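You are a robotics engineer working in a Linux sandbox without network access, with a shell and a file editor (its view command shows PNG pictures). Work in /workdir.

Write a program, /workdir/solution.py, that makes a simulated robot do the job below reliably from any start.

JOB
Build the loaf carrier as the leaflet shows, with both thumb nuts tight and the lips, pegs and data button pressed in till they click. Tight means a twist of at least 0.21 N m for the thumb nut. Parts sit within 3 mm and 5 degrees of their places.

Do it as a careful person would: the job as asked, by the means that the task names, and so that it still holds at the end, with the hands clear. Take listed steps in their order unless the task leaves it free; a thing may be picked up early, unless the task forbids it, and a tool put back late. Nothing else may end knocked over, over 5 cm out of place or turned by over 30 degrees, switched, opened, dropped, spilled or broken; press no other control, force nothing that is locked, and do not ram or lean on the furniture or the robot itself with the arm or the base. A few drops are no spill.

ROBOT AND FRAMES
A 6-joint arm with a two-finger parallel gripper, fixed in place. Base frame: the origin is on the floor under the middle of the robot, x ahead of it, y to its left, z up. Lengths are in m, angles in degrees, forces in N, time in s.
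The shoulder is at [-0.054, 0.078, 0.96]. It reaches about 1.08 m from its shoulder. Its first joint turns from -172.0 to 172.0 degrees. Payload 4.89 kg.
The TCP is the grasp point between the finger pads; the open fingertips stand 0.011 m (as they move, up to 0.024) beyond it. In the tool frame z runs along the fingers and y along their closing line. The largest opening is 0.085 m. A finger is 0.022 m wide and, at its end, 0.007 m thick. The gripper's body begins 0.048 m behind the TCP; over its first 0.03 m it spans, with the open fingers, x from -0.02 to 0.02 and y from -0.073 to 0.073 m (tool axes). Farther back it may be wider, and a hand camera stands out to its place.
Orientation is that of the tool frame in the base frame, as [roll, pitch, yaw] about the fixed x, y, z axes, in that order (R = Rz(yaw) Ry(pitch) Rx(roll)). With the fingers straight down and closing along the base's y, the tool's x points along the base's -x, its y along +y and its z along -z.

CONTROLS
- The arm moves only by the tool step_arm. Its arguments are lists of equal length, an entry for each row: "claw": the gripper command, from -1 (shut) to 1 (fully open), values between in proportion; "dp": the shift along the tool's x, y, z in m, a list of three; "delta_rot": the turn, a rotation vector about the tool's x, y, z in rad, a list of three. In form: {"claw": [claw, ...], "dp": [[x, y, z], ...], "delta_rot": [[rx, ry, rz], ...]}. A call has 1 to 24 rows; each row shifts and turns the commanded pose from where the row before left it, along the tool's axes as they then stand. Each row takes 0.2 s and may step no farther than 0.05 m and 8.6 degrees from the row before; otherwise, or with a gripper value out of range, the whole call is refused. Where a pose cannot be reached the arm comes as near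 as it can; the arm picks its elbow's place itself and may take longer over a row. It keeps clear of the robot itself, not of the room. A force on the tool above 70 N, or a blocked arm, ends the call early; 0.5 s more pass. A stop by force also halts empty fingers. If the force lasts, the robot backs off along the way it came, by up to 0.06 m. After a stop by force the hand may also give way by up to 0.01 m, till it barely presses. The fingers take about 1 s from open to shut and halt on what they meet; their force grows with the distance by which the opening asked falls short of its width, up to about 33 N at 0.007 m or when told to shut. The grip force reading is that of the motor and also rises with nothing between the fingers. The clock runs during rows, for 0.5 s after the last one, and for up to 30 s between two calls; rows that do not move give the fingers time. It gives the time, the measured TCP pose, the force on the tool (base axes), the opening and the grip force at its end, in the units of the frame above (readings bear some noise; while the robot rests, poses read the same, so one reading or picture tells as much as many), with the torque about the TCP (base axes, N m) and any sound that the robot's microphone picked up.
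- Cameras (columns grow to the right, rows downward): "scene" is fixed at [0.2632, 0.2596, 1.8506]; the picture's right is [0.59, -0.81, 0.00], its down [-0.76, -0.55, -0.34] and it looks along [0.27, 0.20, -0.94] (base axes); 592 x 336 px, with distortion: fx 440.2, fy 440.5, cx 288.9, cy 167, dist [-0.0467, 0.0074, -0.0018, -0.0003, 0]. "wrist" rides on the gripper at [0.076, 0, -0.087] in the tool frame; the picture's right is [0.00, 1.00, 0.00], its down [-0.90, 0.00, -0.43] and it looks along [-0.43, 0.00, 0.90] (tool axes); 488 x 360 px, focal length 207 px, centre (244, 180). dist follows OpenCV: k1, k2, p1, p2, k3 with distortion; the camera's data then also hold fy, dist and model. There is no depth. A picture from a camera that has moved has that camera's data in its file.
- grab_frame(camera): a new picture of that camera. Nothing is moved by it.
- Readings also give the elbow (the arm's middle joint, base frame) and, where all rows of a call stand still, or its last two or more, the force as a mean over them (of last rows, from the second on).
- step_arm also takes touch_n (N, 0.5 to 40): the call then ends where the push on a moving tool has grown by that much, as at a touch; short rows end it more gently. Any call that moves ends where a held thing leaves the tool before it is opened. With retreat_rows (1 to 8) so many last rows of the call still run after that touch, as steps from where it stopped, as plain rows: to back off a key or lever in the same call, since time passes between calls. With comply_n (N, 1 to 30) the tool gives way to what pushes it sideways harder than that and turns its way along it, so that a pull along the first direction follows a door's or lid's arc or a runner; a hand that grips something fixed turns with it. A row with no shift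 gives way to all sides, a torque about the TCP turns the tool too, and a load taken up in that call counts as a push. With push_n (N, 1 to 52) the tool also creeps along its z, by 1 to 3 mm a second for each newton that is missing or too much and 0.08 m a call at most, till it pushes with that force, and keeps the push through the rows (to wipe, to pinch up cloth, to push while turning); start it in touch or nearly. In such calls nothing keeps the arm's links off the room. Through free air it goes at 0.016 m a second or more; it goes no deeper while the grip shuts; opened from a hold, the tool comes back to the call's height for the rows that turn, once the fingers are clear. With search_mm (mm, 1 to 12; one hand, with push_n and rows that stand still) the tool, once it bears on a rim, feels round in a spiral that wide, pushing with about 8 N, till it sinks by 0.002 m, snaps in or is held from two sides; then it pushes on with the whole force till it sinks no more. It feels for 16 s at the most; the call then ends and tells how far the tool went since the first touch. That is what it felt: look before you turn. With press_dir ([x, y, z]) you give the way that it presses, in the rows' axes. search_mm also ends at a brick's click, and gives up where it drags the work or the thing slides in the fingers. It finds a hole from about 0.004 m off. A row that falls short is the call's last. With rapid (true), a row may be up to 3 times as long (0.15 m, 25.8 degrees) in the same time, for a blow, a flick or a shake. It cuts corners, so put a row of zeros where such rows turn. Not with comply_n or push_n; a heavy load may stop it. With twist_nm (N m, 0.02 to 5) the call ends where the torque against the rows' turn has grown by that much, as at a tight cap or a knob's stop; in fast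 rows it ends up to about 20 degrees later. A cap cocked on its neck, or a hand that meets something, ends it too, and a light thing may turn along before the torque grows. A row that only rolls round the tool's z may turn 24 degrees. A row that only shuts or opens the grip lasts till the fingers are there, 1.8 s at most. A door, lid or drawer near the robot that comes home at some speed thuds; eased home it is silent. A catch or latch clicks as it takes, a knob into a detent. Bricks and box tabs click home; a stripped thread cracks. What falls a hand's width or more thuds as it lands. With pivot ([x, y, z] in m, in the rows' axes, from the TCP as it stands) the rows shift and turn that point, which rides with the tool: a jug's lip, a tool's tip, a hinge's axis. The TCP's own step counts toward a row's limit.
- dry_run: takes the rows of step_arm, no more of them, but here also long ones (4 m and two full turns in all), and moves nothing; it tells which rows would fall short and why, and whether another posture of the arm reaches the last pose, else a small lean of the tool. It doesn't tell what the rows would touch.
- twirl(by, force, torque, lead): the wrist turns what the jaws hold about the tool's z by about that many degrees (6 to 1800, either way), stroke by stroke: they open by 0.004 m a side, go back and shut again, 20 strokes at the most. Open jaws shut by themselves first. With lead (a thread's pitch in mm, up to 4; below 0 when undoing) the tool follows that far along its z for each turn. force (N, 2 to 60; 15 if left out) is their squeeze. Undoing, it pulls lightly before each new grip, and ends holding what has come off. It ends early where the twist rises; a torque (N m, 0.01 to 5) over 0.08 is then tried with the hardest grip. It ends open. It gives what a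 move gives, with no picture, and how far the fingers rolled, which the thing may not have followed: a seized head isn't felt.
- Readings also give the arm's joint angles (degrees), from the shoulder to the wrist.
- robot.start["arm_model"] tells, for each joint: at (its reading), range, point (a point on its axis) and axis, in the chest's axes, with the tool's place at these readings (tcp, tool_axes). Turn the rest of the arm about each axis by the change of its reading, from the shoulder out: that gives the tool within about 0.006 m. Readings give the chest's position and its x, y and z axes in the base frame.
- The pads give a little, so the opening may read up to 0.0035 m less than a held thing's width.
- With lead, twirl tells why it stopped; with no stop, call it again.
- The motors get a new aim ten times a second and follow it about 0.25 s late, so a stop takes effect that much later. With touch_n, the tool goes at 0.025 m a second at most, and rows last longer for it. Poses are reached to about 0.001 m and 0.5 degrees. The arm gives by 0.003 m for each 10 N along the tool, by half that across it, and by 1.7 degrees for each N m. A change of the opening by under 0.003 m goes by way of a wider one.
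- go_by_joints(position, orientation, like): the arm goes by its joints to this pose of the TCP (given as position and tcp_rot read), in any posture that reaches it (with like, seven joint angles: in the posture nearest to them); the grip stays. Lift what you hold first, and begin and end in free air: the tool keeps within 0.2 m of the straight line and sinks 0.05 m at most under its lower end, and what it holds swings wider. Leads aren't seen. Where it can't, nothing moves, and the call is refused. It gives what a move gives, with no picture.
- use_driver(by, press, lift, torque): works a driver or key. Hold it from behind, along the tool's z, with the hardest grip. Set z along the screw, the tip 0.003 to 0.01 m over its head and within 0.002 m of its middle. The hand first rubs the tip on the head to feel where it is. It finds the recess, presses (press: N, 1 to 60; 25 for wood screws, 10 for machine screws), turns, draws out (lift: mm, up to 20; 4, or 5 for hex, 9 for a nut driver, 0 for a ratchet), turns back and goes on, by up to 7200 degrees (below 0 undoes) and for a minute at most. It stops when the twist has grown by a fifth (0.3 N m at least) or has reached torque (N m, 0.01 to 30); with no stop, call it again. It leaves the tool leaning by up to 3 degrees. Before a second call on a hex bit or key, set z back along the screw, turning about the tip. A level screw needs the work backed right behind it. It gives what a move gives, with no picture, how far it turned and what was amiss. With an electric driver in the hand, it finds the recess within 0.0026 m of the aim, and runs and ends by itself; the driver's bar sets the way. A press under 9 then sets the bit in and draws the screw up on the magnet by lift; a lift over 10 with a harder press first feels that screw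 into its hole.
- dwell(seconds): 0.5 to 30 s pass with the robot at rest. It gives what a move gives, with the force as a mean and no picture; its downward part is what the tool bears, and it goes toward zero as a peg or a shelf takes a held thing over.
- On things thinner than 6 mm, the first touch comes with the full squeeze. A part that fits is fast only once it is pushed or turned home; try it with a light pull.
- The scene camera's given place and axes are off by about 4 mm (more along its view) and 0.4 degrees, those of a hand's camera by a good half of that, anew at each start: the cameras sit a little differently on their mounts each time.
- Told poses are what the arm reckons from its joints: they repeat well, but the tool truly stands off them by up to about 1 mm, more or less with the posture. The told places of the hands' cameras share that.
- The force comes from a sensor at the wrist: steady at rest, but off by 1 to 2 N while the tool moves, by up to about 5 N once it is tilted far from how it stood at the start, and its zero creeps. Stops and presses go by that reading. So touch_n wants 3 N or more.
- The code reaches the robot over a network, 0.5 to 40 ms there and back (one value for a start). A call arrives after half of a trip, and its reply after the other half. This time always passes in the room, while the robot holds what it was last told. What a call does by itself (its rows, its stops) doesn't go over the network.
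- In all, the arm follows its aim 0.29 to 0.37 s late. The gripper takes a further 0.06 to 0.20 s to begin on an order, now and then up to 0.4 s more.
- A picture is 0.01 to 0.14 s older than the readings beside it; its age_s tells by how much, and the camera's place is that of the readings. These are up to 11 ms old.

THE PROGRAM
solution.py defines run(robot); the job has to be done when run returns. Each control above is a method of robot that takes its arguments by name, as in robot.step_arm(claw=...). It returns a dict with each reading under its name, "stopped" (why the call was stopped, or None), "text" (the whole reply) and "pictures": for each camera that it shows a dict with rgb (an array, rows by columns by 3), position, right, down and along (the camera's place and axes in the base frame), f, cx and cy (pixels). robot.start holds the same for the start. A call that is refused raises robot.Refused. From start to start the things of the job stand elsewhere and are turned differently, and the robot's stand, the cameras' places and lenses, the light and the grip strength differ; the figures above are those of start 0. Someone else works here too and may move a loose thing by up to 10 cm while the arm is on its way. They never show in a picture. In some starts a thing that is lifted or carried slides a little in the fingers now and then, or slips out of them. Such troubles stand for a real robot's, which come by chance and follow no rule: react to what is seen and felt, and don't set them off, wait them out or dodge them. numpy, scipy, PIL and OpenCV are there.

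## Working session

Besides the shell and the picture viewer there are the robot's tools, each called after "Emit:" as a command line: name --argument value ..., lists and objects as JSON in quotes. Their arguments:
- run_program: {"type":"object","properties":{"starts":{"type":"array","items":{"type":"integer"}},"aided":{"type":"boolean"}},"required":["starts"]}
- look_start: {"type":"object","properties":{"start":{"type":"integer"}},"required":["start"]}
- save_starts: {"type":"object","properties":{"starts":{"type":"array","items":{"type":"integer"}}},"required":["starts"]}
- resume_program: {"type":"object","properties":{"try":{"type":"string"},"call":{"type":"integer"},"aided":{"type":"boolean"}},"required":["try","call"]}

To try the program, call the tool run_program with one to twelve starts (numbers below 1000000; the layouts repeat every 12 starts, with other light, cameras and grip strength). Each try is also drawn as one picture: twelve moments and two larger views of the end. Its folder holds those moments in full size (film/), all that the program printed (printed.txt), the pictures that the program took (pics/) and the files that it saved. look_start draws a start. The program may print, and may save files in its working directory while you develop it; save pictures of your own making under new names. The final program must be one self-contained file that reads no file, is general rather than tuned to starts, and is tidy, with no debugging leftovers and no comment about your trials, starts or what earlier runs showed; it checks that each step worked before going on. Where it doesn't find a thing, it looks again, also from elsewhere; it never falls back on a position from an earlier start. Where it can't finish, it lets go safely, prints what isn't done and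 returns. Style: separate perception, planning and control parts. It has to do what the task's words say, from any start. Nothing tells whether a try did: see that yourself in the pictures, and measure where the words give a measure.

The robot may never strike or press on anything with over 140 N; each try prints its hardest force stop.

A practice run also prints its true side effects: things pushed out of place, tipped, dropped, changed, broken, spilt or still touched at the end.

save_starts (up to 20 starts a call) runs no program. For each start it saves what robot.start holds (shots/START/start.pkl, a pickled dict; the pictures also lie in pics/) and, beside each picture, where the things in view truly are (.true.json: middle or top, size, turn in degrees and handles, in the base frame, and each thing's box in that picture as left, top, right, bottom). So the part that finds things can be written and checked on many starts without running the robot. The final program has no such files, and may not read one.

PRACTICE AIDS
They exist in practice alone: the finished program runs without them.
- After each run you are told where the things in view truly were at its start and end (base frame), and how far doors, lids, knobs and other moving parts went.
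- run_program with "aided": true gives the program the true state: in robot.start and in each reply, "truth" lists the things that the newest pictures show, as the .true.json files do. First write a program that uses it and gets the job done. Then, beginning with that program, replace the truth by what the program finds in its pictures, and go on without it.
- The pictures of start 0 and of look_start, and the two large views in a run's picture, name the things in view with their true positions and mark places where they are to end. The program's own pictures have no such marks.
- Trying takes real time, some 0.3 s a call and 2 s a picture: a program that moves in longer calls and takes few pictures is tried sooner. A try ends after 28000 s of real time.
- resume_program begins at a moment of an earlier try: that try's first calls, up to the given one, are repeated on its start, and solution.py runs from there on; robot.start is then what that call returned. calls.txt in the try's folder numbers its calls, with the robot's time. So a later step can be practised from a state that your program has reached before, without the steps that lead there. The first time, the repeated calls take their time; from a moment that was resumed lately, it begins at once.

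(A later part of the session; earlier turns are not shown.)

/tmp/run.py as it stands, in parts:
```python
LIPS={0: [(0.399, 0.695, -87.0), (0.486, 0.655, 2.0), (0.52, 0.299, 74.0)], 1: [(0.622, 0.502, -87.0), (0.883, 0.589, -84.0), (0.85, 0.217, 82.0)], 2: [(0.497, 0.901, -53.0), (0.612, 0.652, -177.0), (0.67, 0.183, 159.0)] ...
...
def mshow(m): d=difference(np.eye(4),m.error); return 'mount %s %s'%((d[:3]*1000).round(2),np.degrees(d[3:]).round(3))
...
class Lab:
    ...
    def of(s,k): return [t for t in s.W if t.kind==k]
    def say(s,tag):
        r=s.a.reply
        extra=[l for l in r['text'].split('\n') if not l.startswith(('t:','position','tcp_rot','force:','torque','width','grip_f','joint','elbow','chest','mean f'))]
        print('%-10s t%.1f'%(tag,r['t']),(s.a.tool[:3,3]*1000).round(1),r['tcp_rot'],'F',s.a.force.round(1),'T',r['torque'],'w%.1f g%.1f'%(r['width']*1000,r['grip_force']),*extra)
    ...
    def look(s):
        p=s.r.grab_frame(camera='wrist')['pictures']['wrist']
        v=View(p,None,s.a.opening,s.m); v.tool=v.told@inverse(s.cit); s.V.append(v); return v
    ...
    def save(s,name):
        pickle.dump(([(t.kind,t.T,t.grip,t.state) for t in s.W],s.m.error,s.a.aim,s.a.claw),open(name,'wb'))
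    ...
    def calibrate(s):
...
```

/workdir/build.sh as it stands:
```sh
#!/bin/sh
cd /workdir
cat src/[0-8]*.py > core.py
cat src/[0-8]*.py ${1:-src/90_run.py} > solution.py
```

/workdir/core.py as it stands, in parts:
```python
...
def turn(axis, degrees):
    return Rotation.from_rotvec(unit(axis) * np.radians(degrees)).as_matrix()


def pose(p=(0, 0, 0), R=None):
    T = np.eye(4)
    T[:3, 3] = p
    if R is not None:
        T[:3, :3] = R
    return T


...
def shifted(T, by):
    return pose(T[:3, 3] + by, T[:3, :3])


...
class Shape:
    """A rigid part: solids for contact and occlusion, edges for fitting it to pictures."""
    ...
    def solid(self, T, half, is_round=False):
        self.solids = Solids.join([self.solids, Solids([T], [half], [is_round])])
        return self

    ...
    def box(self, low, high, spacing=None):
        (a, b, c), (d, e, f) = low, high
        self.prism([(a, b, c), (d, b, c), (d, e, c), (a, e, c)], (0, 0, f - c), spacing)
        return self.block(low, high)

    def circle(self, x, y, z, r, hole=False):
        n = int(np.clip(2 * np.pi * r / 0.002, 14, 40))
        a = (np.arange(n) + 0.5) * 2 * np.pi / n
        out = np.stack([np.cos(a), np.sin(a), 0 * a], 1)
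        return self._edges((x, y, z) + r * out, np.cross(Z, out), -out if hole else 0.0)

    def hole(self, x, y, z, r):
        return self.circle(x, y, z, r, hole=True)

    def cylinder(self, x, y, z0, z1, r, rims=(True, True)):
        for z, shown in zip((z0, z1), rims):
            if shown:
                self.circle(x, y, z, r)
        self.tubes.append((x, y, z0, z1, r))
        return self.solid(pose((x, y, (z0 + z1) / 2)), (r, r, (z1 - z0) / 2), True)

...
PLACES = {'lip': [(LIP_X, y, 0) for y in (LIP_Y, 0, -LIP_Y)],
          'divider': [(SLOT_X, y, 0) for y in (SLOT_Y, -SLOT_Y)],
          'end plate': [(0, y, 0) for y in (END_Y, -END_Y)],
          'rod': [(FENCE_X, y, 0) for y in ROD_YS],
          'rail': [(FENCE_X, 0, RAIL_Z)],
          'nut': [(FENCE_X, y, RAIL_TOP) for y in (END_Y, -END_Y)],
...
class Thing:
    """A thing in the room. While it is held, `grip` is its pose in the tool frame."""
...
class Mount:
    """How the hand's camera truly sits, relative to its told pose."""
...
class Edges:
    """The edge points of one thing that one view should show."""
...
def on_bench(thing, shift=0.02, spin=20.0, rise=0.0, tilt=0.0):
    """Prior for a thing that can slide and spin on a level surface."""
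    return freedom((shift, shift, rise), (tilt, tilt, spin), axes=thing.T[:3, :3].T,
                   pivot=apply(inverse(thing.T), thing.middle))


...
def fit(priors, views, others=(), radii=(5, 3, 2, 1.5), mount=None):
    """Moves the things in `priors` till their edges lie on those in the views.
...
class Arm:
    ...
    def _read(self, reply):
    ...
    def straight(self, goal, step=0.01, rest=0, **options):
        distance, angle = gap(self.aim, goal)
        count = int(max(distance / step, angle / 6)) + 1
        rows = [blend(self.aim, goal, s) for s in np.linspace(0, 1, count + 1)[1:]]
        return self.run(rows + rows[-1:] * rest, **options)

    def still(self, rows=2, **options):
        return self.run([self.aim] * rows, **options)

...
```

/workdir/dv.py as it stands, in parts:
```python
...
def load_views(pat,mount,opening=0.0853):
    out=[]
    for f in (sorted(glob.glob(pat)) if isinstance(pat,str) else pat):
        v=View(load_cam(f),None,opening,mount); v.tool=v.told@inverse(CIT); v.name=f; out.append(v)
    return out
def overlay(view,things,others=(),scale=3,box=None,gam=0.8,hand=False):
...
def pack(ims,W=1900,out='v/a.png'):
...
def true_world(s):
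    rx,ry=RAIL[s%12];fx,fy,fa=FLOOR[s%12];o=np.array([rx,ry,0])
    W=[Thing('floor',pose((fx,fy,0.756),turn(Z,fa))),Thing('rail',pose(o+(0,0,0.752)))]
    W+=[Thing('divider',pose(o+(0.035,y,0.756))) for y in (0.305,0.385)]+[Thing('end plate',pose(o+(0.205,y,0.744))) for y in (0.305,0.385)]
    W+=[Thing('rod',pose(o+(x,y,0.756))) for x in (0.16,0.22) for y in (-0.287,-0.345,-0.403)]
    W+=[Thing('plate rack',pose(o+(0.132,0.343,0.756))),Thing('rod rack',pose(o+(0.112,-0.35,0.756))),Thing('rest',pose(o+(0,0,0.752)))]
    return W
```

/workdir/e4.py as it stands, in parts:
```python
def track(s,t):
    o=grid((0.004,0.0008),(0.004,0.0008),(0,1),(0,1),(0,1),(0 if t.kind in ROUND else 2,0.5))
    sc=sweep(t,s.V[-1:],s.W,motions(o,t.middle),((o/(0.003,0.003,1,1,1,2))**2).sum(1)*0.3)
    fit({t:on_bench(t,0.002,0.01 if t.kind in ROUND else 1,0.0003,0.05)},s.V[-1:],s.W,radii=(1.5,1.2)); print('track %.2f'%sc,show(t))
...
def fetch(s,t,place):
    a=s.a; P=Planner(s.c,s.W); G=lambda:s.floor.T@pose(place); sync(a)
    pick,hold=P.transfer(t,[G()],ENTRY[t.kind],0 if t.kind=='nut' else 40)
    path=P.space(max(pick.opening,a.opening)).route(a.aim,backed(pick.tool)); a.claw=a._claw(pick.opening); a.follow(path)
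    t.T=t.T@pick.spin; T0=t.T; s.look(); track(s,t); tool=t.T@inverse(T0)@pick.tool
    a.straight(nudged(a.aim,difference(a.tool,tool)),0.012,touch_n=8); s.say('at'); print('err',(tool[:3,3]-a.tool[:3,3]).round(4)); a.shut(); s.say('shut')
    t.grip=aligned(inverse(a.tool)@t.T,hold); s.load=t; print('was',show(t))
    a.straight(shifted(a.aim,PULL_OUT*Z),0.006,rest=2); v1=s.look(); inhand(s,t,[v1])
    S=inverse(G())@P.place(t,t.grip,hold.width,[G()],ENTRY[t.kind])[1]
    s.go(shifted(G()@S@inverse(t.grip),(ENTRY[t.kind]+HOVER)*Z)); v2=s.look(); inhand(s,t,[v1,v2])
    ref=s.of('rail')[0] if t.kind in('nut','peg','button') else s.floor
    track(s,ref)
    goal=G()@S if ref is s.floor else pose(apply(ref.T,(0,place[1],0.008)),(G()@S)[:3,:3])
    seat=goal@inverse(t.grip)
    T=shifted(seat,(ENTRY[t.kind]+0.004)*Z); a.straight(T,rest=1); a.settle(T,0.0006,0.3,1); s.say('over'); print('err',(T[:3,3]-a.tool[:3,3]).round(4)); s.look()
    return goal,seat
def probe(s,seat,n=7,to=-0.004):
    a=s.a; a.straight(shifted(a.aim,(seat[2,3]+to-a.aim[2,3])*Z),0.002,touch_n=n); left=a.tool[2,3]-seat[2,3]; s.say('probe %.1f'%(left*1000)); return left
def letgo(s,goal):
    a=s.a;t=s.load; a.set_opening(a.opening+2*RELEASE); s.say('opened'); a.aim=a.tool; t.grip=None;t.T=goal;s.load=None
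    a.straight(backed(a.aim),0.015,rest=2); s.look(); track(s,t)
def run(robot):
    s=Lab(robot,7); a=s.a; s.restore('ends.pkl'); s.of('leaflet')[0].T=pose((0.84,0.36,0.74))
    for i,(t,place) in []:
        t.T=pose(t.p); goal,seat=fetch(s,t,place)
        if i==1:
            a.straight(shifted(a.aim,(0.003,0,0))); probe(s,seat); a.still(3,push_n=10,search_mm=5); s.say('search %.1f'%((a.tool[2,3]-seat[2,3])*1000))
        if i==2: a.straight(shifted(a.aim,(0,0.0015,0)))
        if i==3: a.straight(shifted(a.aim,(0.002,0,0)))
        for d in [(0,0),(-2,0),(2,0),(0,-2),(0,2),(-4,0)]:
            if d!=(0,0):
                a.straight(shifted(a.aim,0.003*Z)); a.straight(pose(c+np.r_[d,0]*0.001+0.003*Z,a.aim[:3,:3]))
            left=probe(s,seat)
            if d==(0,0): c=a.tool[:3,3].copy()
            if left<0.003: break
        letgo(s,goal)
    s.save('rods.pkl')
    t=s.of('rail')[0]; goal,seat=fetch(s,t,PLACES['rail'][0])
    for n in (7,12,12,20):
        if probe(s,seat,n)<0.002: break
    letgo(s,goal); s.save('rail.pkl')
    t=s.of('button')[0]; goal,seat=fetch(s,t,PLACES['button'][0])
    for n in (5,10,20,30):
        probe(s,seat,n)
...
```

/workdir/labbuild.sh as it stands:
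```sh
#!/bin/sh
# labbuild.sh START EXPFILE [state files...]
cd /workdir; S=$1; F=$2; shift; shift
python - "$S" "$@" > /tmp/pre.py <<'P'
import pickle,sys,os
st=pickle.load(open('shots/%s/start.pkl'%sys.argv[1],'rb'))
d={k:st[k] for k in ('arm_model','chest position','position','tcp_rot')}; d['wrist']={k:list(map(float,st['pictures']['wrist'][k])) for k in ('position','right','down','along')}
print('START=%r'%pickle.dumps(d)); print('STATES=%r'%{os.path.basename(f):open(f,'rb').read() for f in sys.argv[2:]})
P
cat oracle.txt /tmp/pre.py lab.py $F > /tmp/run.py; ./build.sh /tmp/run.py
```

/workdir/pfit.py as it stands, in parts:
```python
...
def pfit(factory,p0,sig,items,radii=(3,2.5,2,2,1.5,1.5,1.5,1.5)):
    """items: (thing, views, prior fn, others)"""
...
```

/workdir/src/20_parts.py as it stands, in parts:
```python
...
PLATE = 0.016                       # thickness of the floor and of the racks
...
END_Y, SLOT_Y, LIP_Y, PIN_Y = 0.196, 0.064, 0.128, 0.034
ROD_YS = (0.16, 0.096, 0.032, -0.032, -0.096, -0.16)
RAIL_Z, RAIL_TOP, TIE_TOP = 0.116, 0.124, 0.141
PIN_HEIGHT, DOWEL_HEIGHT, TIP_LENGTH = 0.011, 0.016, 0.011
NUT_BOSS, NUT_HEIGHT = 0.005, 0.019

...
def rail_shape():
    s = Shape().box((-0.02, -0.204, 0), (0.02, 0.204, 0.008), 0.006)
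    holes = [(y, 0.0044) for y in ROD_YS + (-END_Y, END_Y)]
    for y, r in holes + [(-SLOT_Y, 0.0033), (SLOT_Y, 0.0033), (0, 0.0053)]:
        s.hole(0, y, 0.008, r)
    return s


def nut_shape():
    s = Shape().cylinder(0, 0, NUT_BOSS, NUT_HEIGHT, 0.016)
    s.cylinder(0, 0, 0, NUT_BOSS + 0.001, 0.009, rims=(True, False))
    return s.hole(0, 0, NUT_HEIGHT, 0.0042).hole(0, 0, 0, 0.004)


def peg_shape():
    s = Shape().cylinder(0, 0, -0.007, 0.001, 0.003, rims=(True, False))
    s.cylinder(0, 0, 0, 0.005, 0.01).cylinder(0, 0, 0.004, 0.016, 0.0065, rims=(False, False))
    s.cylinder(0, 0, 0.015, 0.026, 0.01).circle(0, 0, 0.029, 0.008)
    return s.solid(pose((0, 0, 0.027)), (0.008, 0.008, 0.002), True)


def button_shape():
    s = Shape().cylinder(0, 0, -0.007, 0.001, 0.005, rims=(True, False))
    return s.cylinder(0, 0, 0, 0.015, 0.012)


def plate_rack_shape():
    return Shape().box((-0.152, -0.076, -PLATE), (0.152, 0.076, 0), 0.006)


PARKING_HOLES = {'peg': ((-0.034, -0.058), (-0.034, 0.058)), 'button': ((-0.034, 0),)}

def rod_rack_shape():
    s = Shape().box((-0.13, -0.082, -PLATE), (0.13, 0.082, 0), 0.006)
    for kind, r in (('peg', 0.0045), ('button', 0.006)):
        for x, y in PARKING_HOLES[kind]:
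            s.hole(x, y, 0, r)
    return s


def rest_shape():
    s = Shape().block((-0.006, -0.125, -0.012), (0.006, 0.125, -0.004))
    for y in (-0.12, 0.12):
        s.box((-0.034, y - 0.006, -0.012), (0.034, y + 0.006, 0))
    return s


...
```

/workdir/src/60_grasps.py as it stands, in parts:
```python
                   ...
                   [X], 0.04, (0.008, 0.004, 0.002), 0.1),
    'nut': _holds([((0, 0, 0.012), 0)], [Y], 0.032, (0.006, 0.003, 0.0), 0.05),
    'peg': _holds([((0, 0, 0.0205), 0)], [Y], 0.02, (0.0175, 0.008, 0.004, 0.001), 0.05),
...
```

View /workdir/v/a.png

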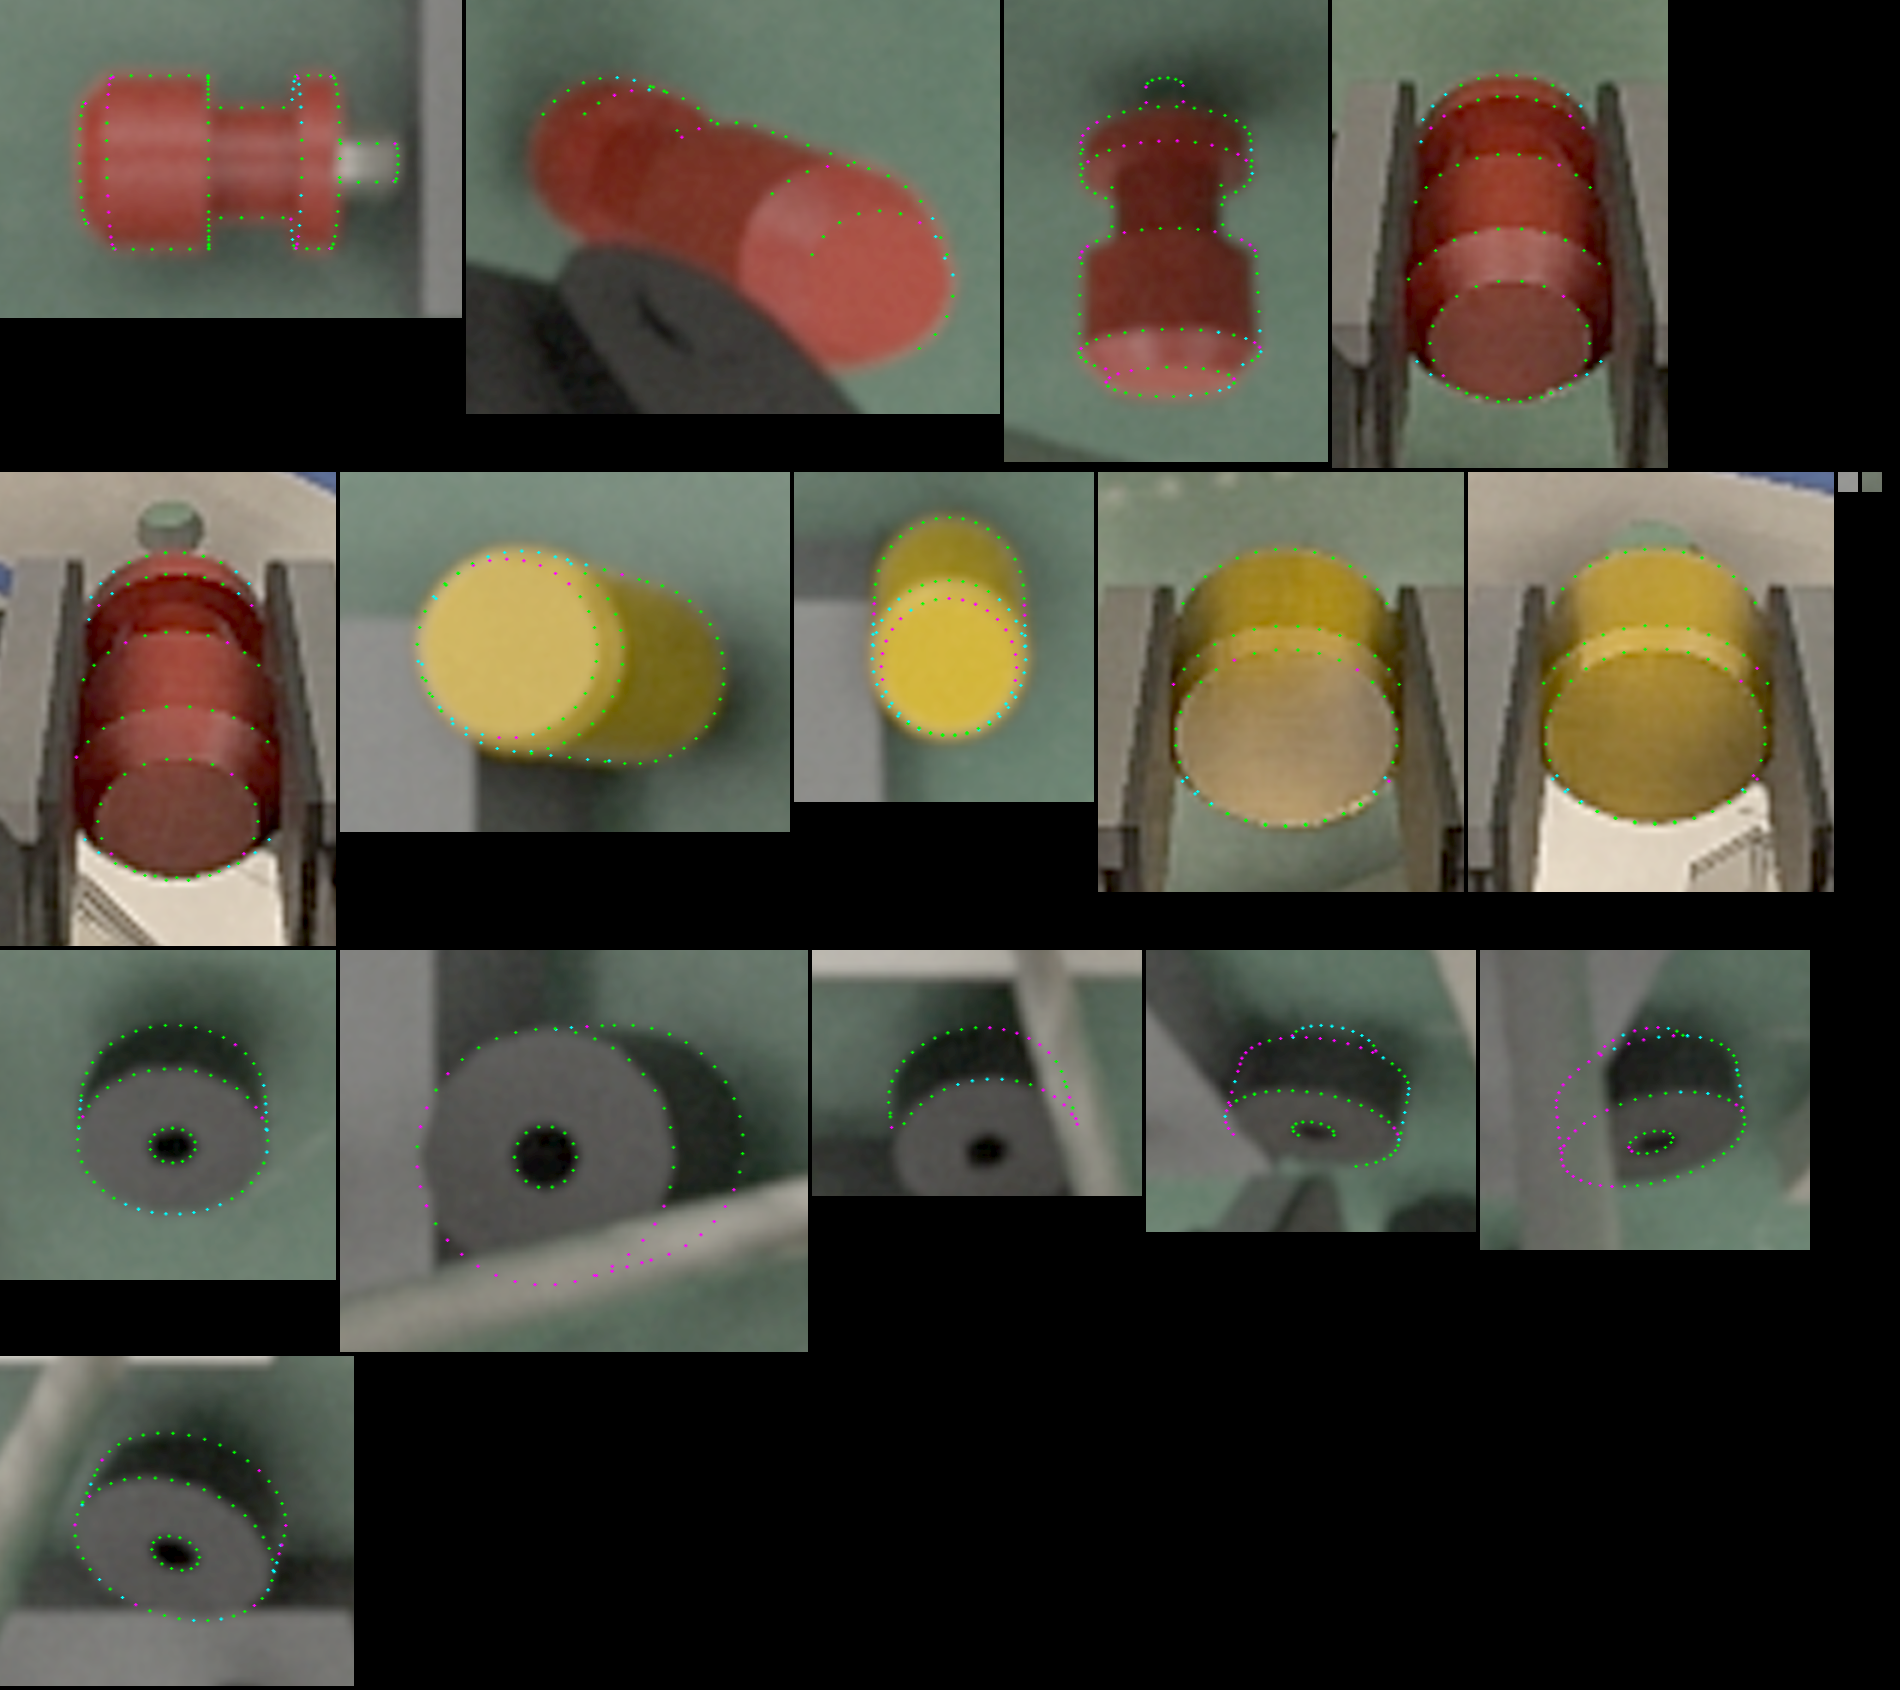

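```bash
cd /workdir && python - <<'E'
import re
s=open('src/20_parts.py').read()
s=s.replace("NUT_BOSS, NUT_HEIGHT = 0.005, 0.019","NUT_BOSS, NUT_HEIGHT = 0.007, 0.019")
s=s.replace("""    holes = [(y, 0.0044) for y in ROD_YS + (-END_Y, END_Y)]
    for y, r in holes + [(-SLOT_Y, 0.0033), (SLOT_Y, 0.0033), (0, 0.0053)]:""","""    holes = [(y, 0.00465) for y in ROD_YS + (-END_Y, END_Y)]
    for y, r in holes + [(-SLOT_Y, 0.00415), (SLOT_Y, 0.00415), (0, 0.00565)]:""")
a=s.index("def nut_shape"); b=s.index("def plate_rack_shape")
s=s[:a]+'''def nut_shape():
    s = Shape().cylinder(0, 0, NUT_BOSS, NUT_HEIGHT, 0.0158)
    s.cylinder(0, 0, 0, NUT_BOSS + 0.001, 0.008, rims=(True, False))
    return s.hole(0, 0, NUT_HEIGHT, 0.0039).hole(0, 0, 0, 0.0039)


def peg_shape():
    s = Shape().cylinder(0, 0, -STUB, 0.001, 0.003, rims=(False, False))
    s.cylinder(0, 0, 0, 0.004, 0.01).cylinder(0, 0, 0.003, 0.015, 0.0064, rims=(False, False))
    s.cylinder(0, 0, 0.014, 0.025, 0.01).circle(0, 0, 0.028, 0.007)
    return s.solid(pose((0, 0, 0.0265)), (0.007, 0.007, 0.0015), True)


def button_shape():
    s = Shape().cylinder(0, 0, -STUB, 0.001, 0.0045, rims=(False, False))
    s.cylinder(0, 0, 0, 0.0143, 0.012).circle(0, 0, 0.016, 0.0105)
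    return s.solid(pose((0, 0, 0.015)), (0.0105, 0.0105, 0.001), True)


'''+s[b:]
s=s.replace("PIN_HEIGHT, DOWEL_HEIGHT, TIP_LENGTH = 0.011, 0.016, 0.011","PIN_HEIGHT, DOWEL_HEIGHT, TIP_LENGTH, STUB = 0.011, 0.016, 0.011, 0.007")
open('src/20_parts.py','w').write(s)
E
./build.sh /dev/null; cat > t7.py <<'E'
from pfit import *
exec(open('oracle.txt').read())
def calib(s):
    m=Mount(); V=load_views(f'runs/005_start{s}/pics/*_wrist.png',m); W=true_world(s)
    W+=[Thing('lip',pose((x,y,0.74),turn(Z,a-90))) for x,y,a in LIPS[s]]
    pr={t:on_bench(t,0.001,1,rise=0.0003,tilt=0.05) for t in W if t.kind in('floor','rail','end plate','lip','divider')}
    fit(pr,V,W,mount=m,radii=(4,3,2,2,1.5,1.5)); print(s,mshow(m)); return V,W
if __name__=='__main__':
    D=[calib(s) for s in (0,7,9,4)]
    g=lambda W,k:[t for t in W if t.kind==k][0]
    def rr(hx,hy,px,py,rp,rb,sx0,sx1):
        s = Shape().box((-hx, -hy, -PLATE), (hx, hy, 0), 0.006)
        return s.hole(px,-py,0,rp).hole(px,py,0,rp).hole(px,0,0,rb).circle(sx0,0,0,0.004).circle(sx1,0,0,0.004)
    pfit(rr,(130,82,-34,58,4.5,6,-116,78),(5,5,5,5,1,1,5,5),[(g(W,'rod rack'),V,lambda t:on_bench(t,spin=0.01,rise=0.0001),W) for V,W in D],radii=(5,4,3,3,2,2,1.5,1.5))
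    def pr(hx,hy): return Shape().box((-hx, -hy, -PLATE), (hx, hy, 0), 0.006)
    pfit(pr,(152,76),(5,5),[(g(W,'plate rack'),V,lambda t:on_bench(t,spin=0.01,rise=0.0001),W) for V,W in D],radii=(5,4,3,3,2,2,1.5,1.5))
    V,W=D[2]; ims=[]
    for k in ('rod rack','plate rack','rest'):
        t=g(W,k); vs=sorted(V,key=lambda v:-len(Edges(t,v,W))/np.linalg.norm(v.eye-t.p)**2)[:2]
        ims+=[overlay(v,[t],W,scale=3,box='auto',gam=0.6) for v in vs]
    pack(ims)
E
python t7.py
```

```text
0 mount [ 2.81 -0.44 -2.64] [0.004 0.283 0.033]
7 mount [-0.96 -1.54  1.43] [-0.254  0.023 -0.03 ]
9 mount [-0.83 -2.18 -3.51] [-0.123  0.217  0.05 ]
4 mount [ 2.21 -0.94 -2.41] [ 0.079  0.269 -0.112]
params [ 129.92   81.87  -30.03   57.92    4.29    5.87 -115.89   72.32] +- [0.03 0.02 0.04 0.05 0.03 0.04 0.1  0.32]
   rod rack [570.3  79.6 755.8] [ 0. -0. -0.] sup 0.00 n 0
   rod rack [568.9  30.  755.6] [ 0.  0. -0.] sup 0.00 n 0
   rod rack [ 518.  -221.4  756. ] [ 0.   -0.   -0.01] sup 0.00 n 0
   rod rack [668.8  30.8 755.9] [ 0.   -0.    0.01] sup 0.00 n 0
params [152.17  75.24] +- [0.04 0.04]
   plate rack [587.4 769.5 755.9] [-0. -0.  0.] sup 0.00 n 0
   plate rack [586.7 720.1 755.9] [-0.    0.   -0.01] sup 0.00 n 0
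   plate rack [538.  468.6 755.8] [-0. -0. -0.] sup 0.00 n 0
   plate rack [684.2 720.6 755.9] [ 0.   -0.    0.01] sup 0.00 n 0
```

View /workdir/v/a.png

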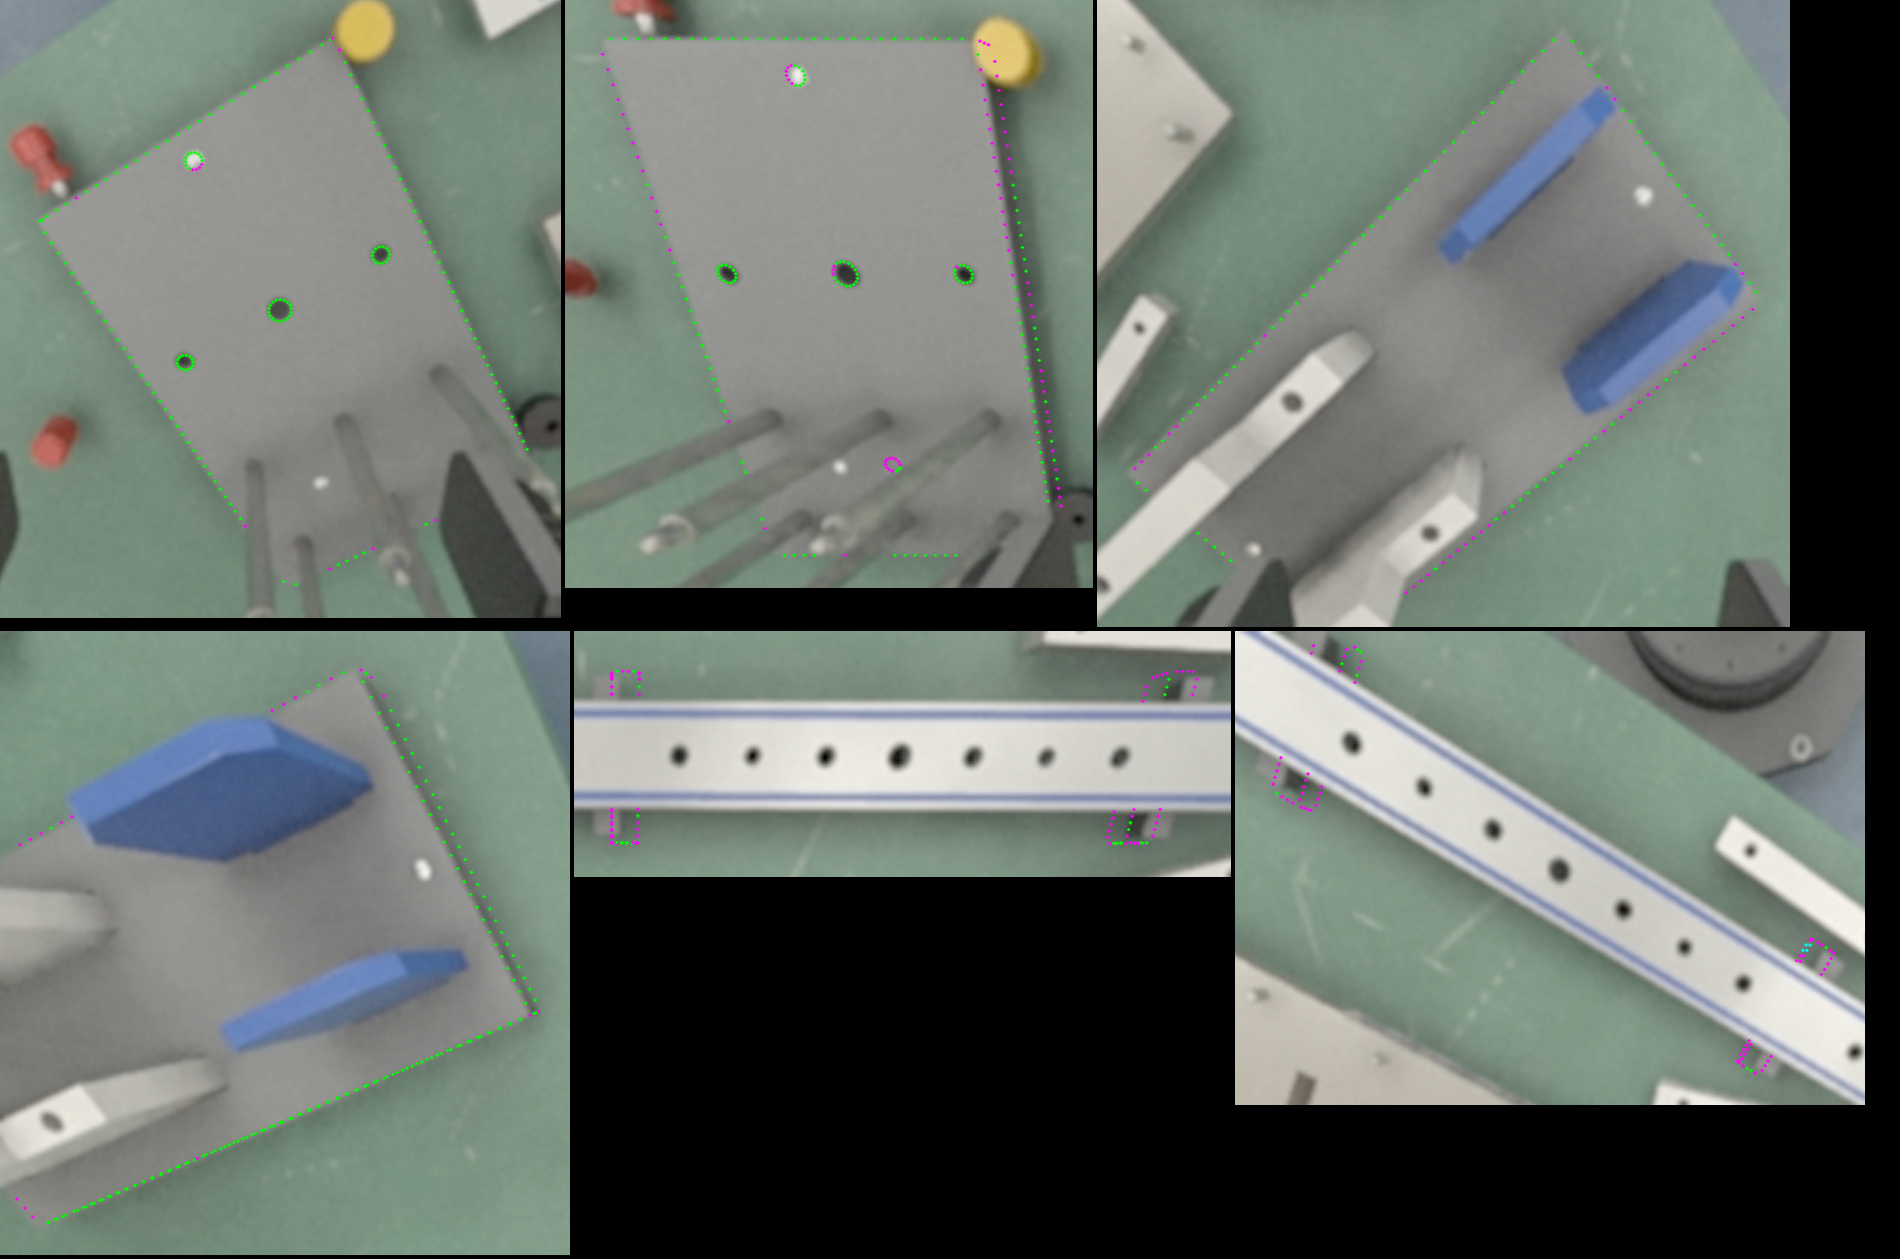

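```bash
cd /workdir && python - <<'E'
s=open('src/20_parts.py').read()
s=s.replace("(-0.152, -0.076, -PLATE), (0.152, 0.076, 0)","(-0.152, -0.075, -PLATE), (0.152, 0.075, 0)")
s=s.replace("((-0.034, -0.058), (-0.034, 0.058)), 'button': ((-0.034, 0),)","((-0.03, -0.058), (-0.03, 0.058)), 'button': ((-0.03, 0),)")
s=s.replace("(('peg', 0.0045), ('button', 0.006))","(('peg', 0.0042), ('button', 0.0057))")
s=s.replace("""    for y in (-0.12, 0.12):
        s.box((-0.034, y - 0.006, -0.012), (0.034, y + 0.006, 0))""","""    for y in (-0.128, 0.128):
        s.box((-0.031, y - 0.005, -0.012), (0.031, y + 0.005, 0))""")
open('src/20_parts.py','w').write(s)
for f in ('dv.py','lab.py'):
    s=open(f).read().replace("(0.132,0.343,0.756)","(0.131,0.345,0.756)").replace("(0.112,-0.35,0.756)","(0.115,-0.345,0.756)"); open(f,'w').write(s)
E
./build.sh /dev/null; python - <<'E'
import sys; sys.path.insert(0,'/workdir')
import os; os.chdir('/workdir')
from dv import *
ims=[]
for s in range(12):
    im=cv2.imread(f'shots/{s}/pics/000_scene.png'); ims.append(im)
pack(ims,W=1790)
E
ls runs/011_start7/film runs/011_start7/pics | head -40
```

```text
runs/011_start7/film:
00_500s.png
01_500s.png
02_527s.png
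03_527s.png
04_527s.png
05_556s.png
06_556s.png
07_587s.png
08_587s.png
09_587s.png
10_588s.png
11_588s.png

runs/011_start7/pics:
376_wrist.json
376_wrist.png
378_wrist.json
378_wrist.png
382_wrist.json
382_wrist.png
384_wrist.json
384_wrist.png
387_wrist.json
387_wrist.png
395_wrist.json
395_wrist.png
397_wrist.json
397_wrist.png
401_wrist.json
401_wrist.png
404_wrist.json
404_wrist.png
407_wrist.json
407_wrist.png
415_wrist.json
415_wrist.png
417_wrist.json
417_wrist.png
421_wrist.json
```

View /workdir/v/a.png

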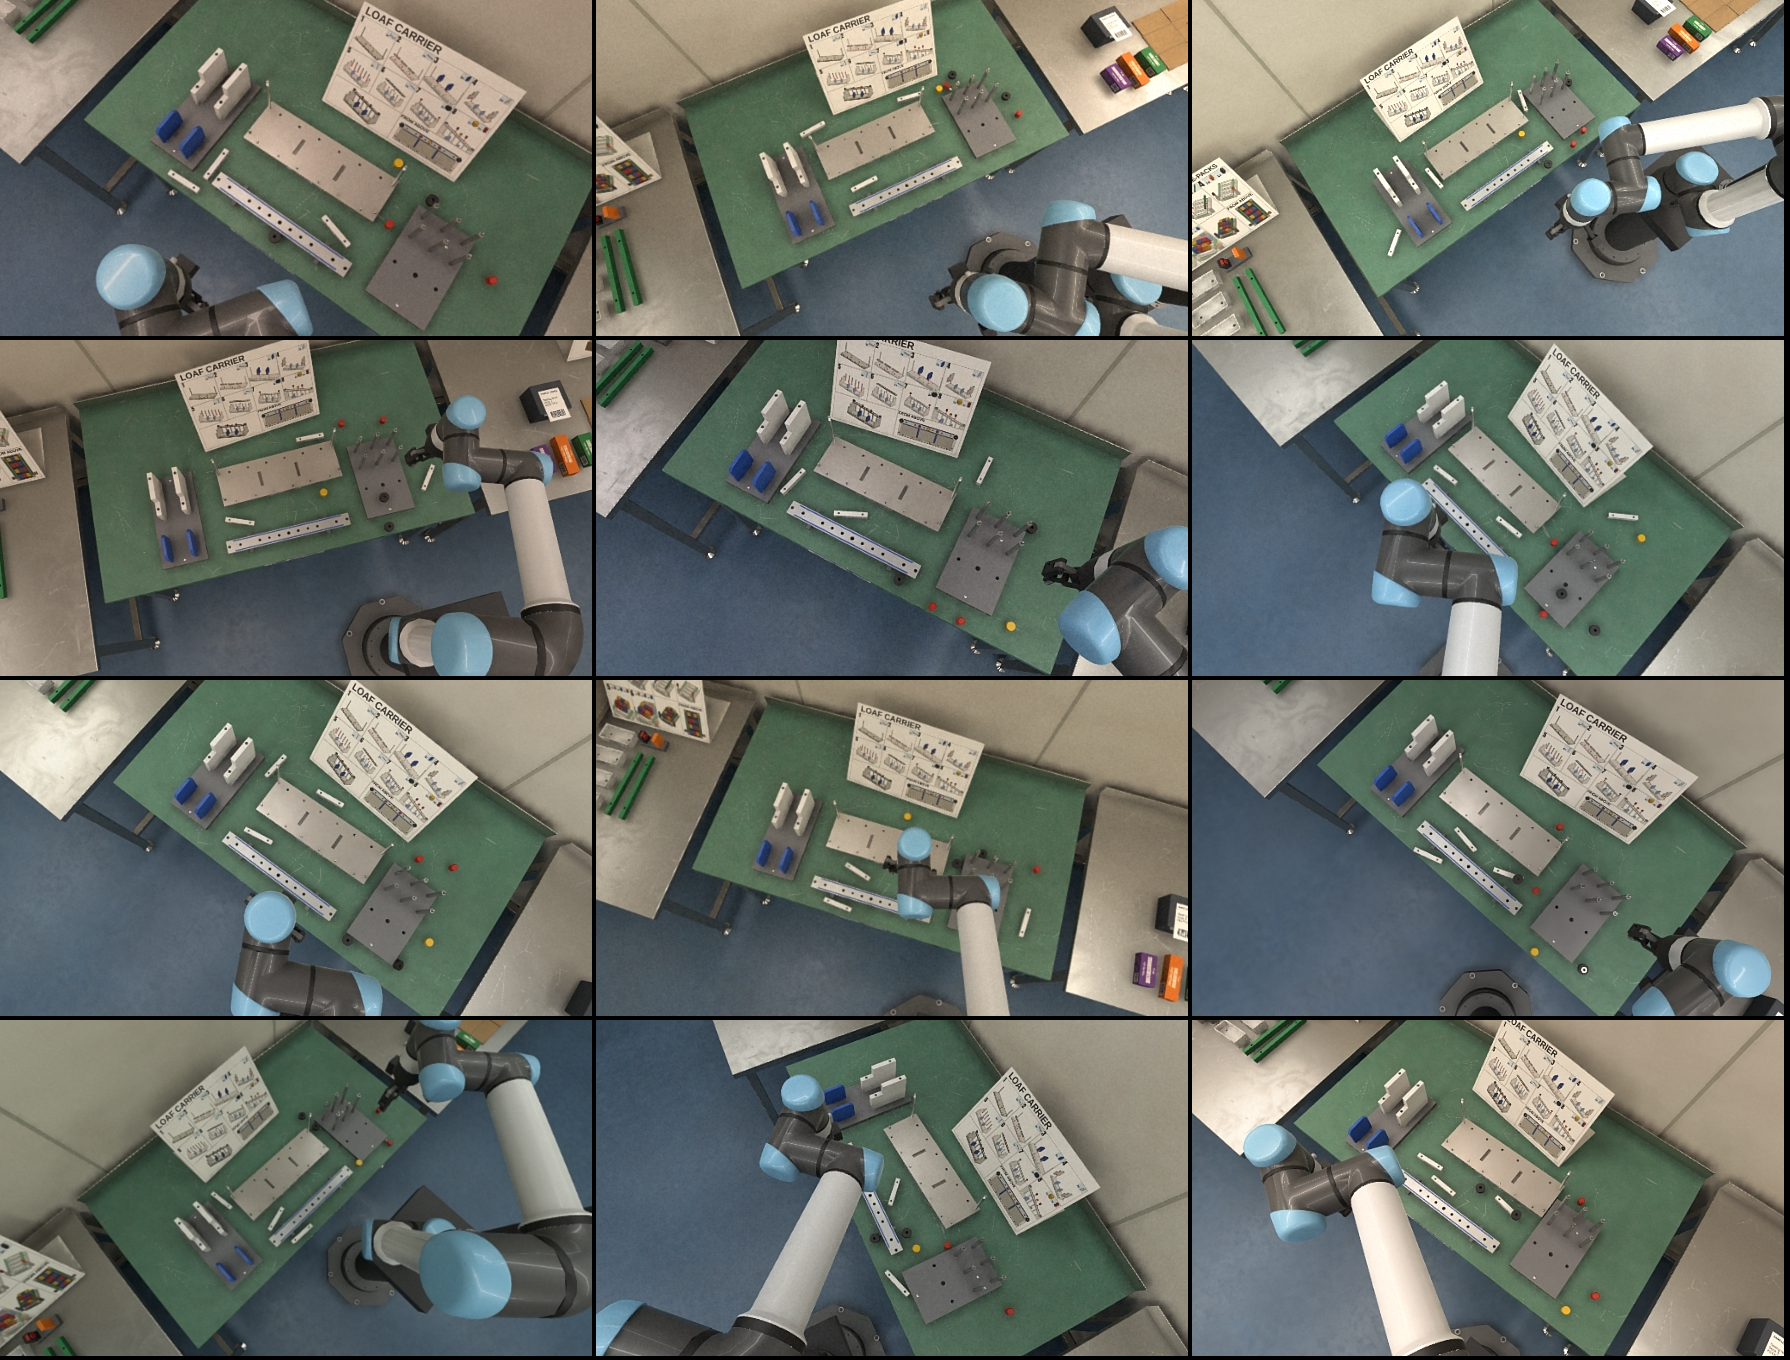

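```bash
cd /workdir && tail -32 runs/010_start7/calls.txt | cut -c1-150; ls runs/010_start7; tail -30 runs/010_start7/printed.txt | cut -c1-200; tail -22 runs/011_start7/printed.txt | cut -c1-220
```

```text
406 635.6 s step_arm
407 635.6 s grab_frame
408 640.5 s step_arm
409 640.5 s grab_frame
410 641.9 s step_arm
411 643.2 s step_arm
412 643.2 s grab_frame
413 645.9 s step_arm
414 647.4 s step_arm
415 649.1 s step_arm
416 649.1 s grab_frame
417 652.9 s step_arm
418 653.0 s grab_frame
419 655.5 s step_arm
420 657.0 s step_arm
421 658.9 s step_arm
422 658.9 s grab_frame
423 664.6 s step_arm
424 665.7 s step_arm
425 665.7 s grab_frame
426 667.1 s step_arm
427 667.1 s grab_frame
428 670.1 s step_arm
429 671.2 s step_arm
430 673.1 s step_arm
431 673.1 s grab_frame
432 677.1 s step_arm
433 677.2 s grab_frame
434 679.8 s step_arm
435 681.9 s step_arm
436 683.8 s step_arm
437 683.9 s grab_frame
calls.txt
film
film.png
pics
printed.txt
rods.pkl
solution.py
at         t655.5 [673.7 -28.4 864.7] [180.0, -0.1, 165.0] F [ 0.5 -0.8 -0.1] T [0.09, 0.09, 0.0] w27.6 g0.0
err [-0.0001  0.0004 -0.0006]
shut       t657.0 [673.5 -27.5 864.6] [180.0, -0.1, 165.0] F [ 0.7 -0.9  0. ] T [0.06, 0.09, -0.01] w12.0 g32.9
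was rod [ -0.5  -0.  109. ] [-180.      0.11 -180.  ] sup 0.97 n 109
hand 0.71 rod [  0.3  -0.1 109.6] [ 179.91   -0.13 -180.  ] sup 0.92 n 80
hand 0.67 rod [ -0.2  -0.1 110.9] [179.86  -0.51 180.  ] sup 0.86 n 159
track 0.72 floor [648.9 375.4 756. ] [-0.02  0.12 -0.92] sup 0.65 n 51
over       t667.1 [692.3 213.1 881.6] [179.5, 0.5, -105.9] F [ 0.1 -0.2 -0.3] T [0.02, 0.04, 0.01] w12.0 g32.6
err [0.0001 0.0004 0.0003]
probe -1.2 t670.1 [693.  212.8 865.7] [-179.9, 0.5, -105.9] F [ 0.5 -0.3  0.3] T [0.0, -0.05, 0.0] w12.0 g32.9 stopped in row 10: the force on the tool changed by as much as was asked; the commanded p
opened     t671.2 [692.1 212.6 865.6] [179.6, 0.2, -105.9] F [ 0.4 -0.3 -0.3] T [-0.01, 0.04, 0.0] w19.6 g0.0
track 0.75 rod [693.1 214.8 756. ] [ 0.1   0.05 74.08] sup 0.89 n 70
track 0.94 rail [453.8 374.5 751.4] [-0.02  0.53 -0.02] sup 0.93 n 184
at         t679.8 [454.3 373.9 769.8] [179.5, 0.1, -89.9] F [ 0.7 -0.3  0.2] T [0.02, 0.13, 0.0] w56.4 g0.1
err [-0.0003  0.0006  0.0003]
shut       t681.9 [454.3 374.  769.9] [179.5, 0.1, -90.0] F [ 0.7 -0.4  0.4] T [-0.14, 0.18, -0.1] w40.0 g32.5
was rail [-3.7 -0.  13. ] [60.45  0.   90.  ] sup 0.93 n 184
hand 0.13 rail [-5.8  0.1 12. ] [60.15 -0.05 89.99] sup 0.21 n 210
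Traceback (most recent call last):
  File "solution.py", line 1389, in run
    t=s.of('rail')[0]; goal,seat=fetch(s,t,PLACES['rail'][0])
                                 ~~~~~^^^^^^^^^^^^^^^^^^^^^^^
  File "solution.py", line 1360, in fetch
    S=inverse(G())@P.place(t,t.grip,hold.width,[G()],ENTRY[t.kind])[1]
                   ~~~~~~~~~~~~~~~~~~~~~~~~~~~~~~~~~~~~~~~~~~~~~~~~^^^
TypeError: 'NoneType' object is not subscriptable
track 0.54 rail [697.3 377.7 871.9] [   0.     -0.11 -179.34] sup 0.57 n 214
over       t578.0 [698.  316.1 929.8] [179.5, 1.0, -150.0] F [ 1.3 15.8 28.8] T [0.52, 0.0, 0.02] w20.0 g32.8
err [-0.0012 -0.0033 -0.0098]
probe 21.0 t579.1 [698.5 315.1 930. ] [179.5, 0.8, -150.1] F [-1.3 -0.3  2.5] T [0.02, 0.13, -0.01] w20.0 g32.4 stopped in row 3: the force on the tool changed by as much as was asked; the commanded pose now lies on the 
probe 5.1  t582.2 [698.6 315.6 914.1] [179.6, 0.9, -150.1] F [ 0.5 -0.4  1.3] T [0.06, 0.04, 0.01] w20.0 g32.2 stopped in row 13: the force on the tool changed by as much as was asked; the commanded pose now lies on the 
probe 4.9  t583.9 [698.7 315.6 913.9] [179.6, 1.1, -150.1] F [-2.6 -1.1 18.4] T [0.02, 0.1, 0.02] w20.0 g32.6
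probe 4.9  t584.8 [698.8 315.6 913.9] [179.6, 1.1, -150.1] F [-2.4 -1.2 18.4] T [0.04, 0.06, 0.02] w20.0 g32.9
opened     t586.7 [698.8 315.6 914. ] [179.6, 1.1, -150.1] F [ 0.3 -0.6  0.5] T [0.04, 0.07, -0.01] w28.4 g0.0
track 0.49 peg [702.7 318.6 879.9] [ 0.05  0.1  29.86] sup 0.68 n 64
resync (0.009210998699882515, 0.5099018891296176)
Traceback (most recent call last):
  File "solution.py", line 1402, in run
    t=s.of('nut')[0]; goal,seat=fetch(s,t,PLACES['nut'][1]); probe(s,seat,4); s.save('nut.pkl'); s.look()
                                ~~~~~^^^^^^^^^^^^^^^^^^^^^^
  File "solution.py", line 1353, in fetch
    pick,hold=P.transfer(t,[G()],ENTRY[t.kind],0 if t.kind=='nut' else 40)
    ^^^^^^^^^
TypeError: cannot unpack non-iterable NoneType object
```

```bash
cd /workdir && sed -i "s/'nut': _holds(\[((0, 0, 0.012), 0)\]/'nut': _holds([((0, 0, 0.013), 0)]/" src/60_grasps.py && python - <<'E'
s=open('e4.py').read()
s=s[:s.index('def run(robot)')].replace("ref=s.of('rail')[0] if t.kind in('nut','peg','button') else s.floor","ref=s.floor")
s+='''def run(robot):
    s=Lab(robot,10); a=s.a; s.calibrate(); s.save('cal.pkl')
    t=s.of('lip')[2]; goal,seat=fetch(s,t,PLACES['lip'][1])
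    for n in (7,15):
        probe(s,seat,n); print({k:v for k,v in a.reply.items() if k not in ('pictures','text')})
        if 'heard' in a.text: break
    a.straight(shifted(a.aim,0.0003*Z))
    for i in range(3):
        a.straight(shifted(a.aim,-0.008*s.floor.T[:3,0]),0.004,rest=0); s.say('drag')
    a.still(2); s.say('drag'); s.floor.T=shifted(s.floor.T,(a.tool[:3,3]-seat[:3,3])*(1,1,0))
    letgo(s,s.floor.T@pose(PLACES['lip'][1])); track(s,s.floor)
    t=s.of('nut')[1]; goal,seat=fetch(s,t,PLACES['nut'][1]); probe(s,seat,4); s.save('nut.pkl'); s.look()
    for by in (90,360,1800):
        a._read(robot.twirl(by=by,lead=1.25,torque=0.3)); a.aim=a.tool; s.say('twirl %.1f'%((a.tool[2,3]-seat[2,3])*1000)); print({k:v for k,v in a.reply.items() if k not in ('pictures','text')}); s.look()
'''
open('e5.py','w').write(s)
E
./labbuild.sh 10 e5.py
```

```text
(no output)
```

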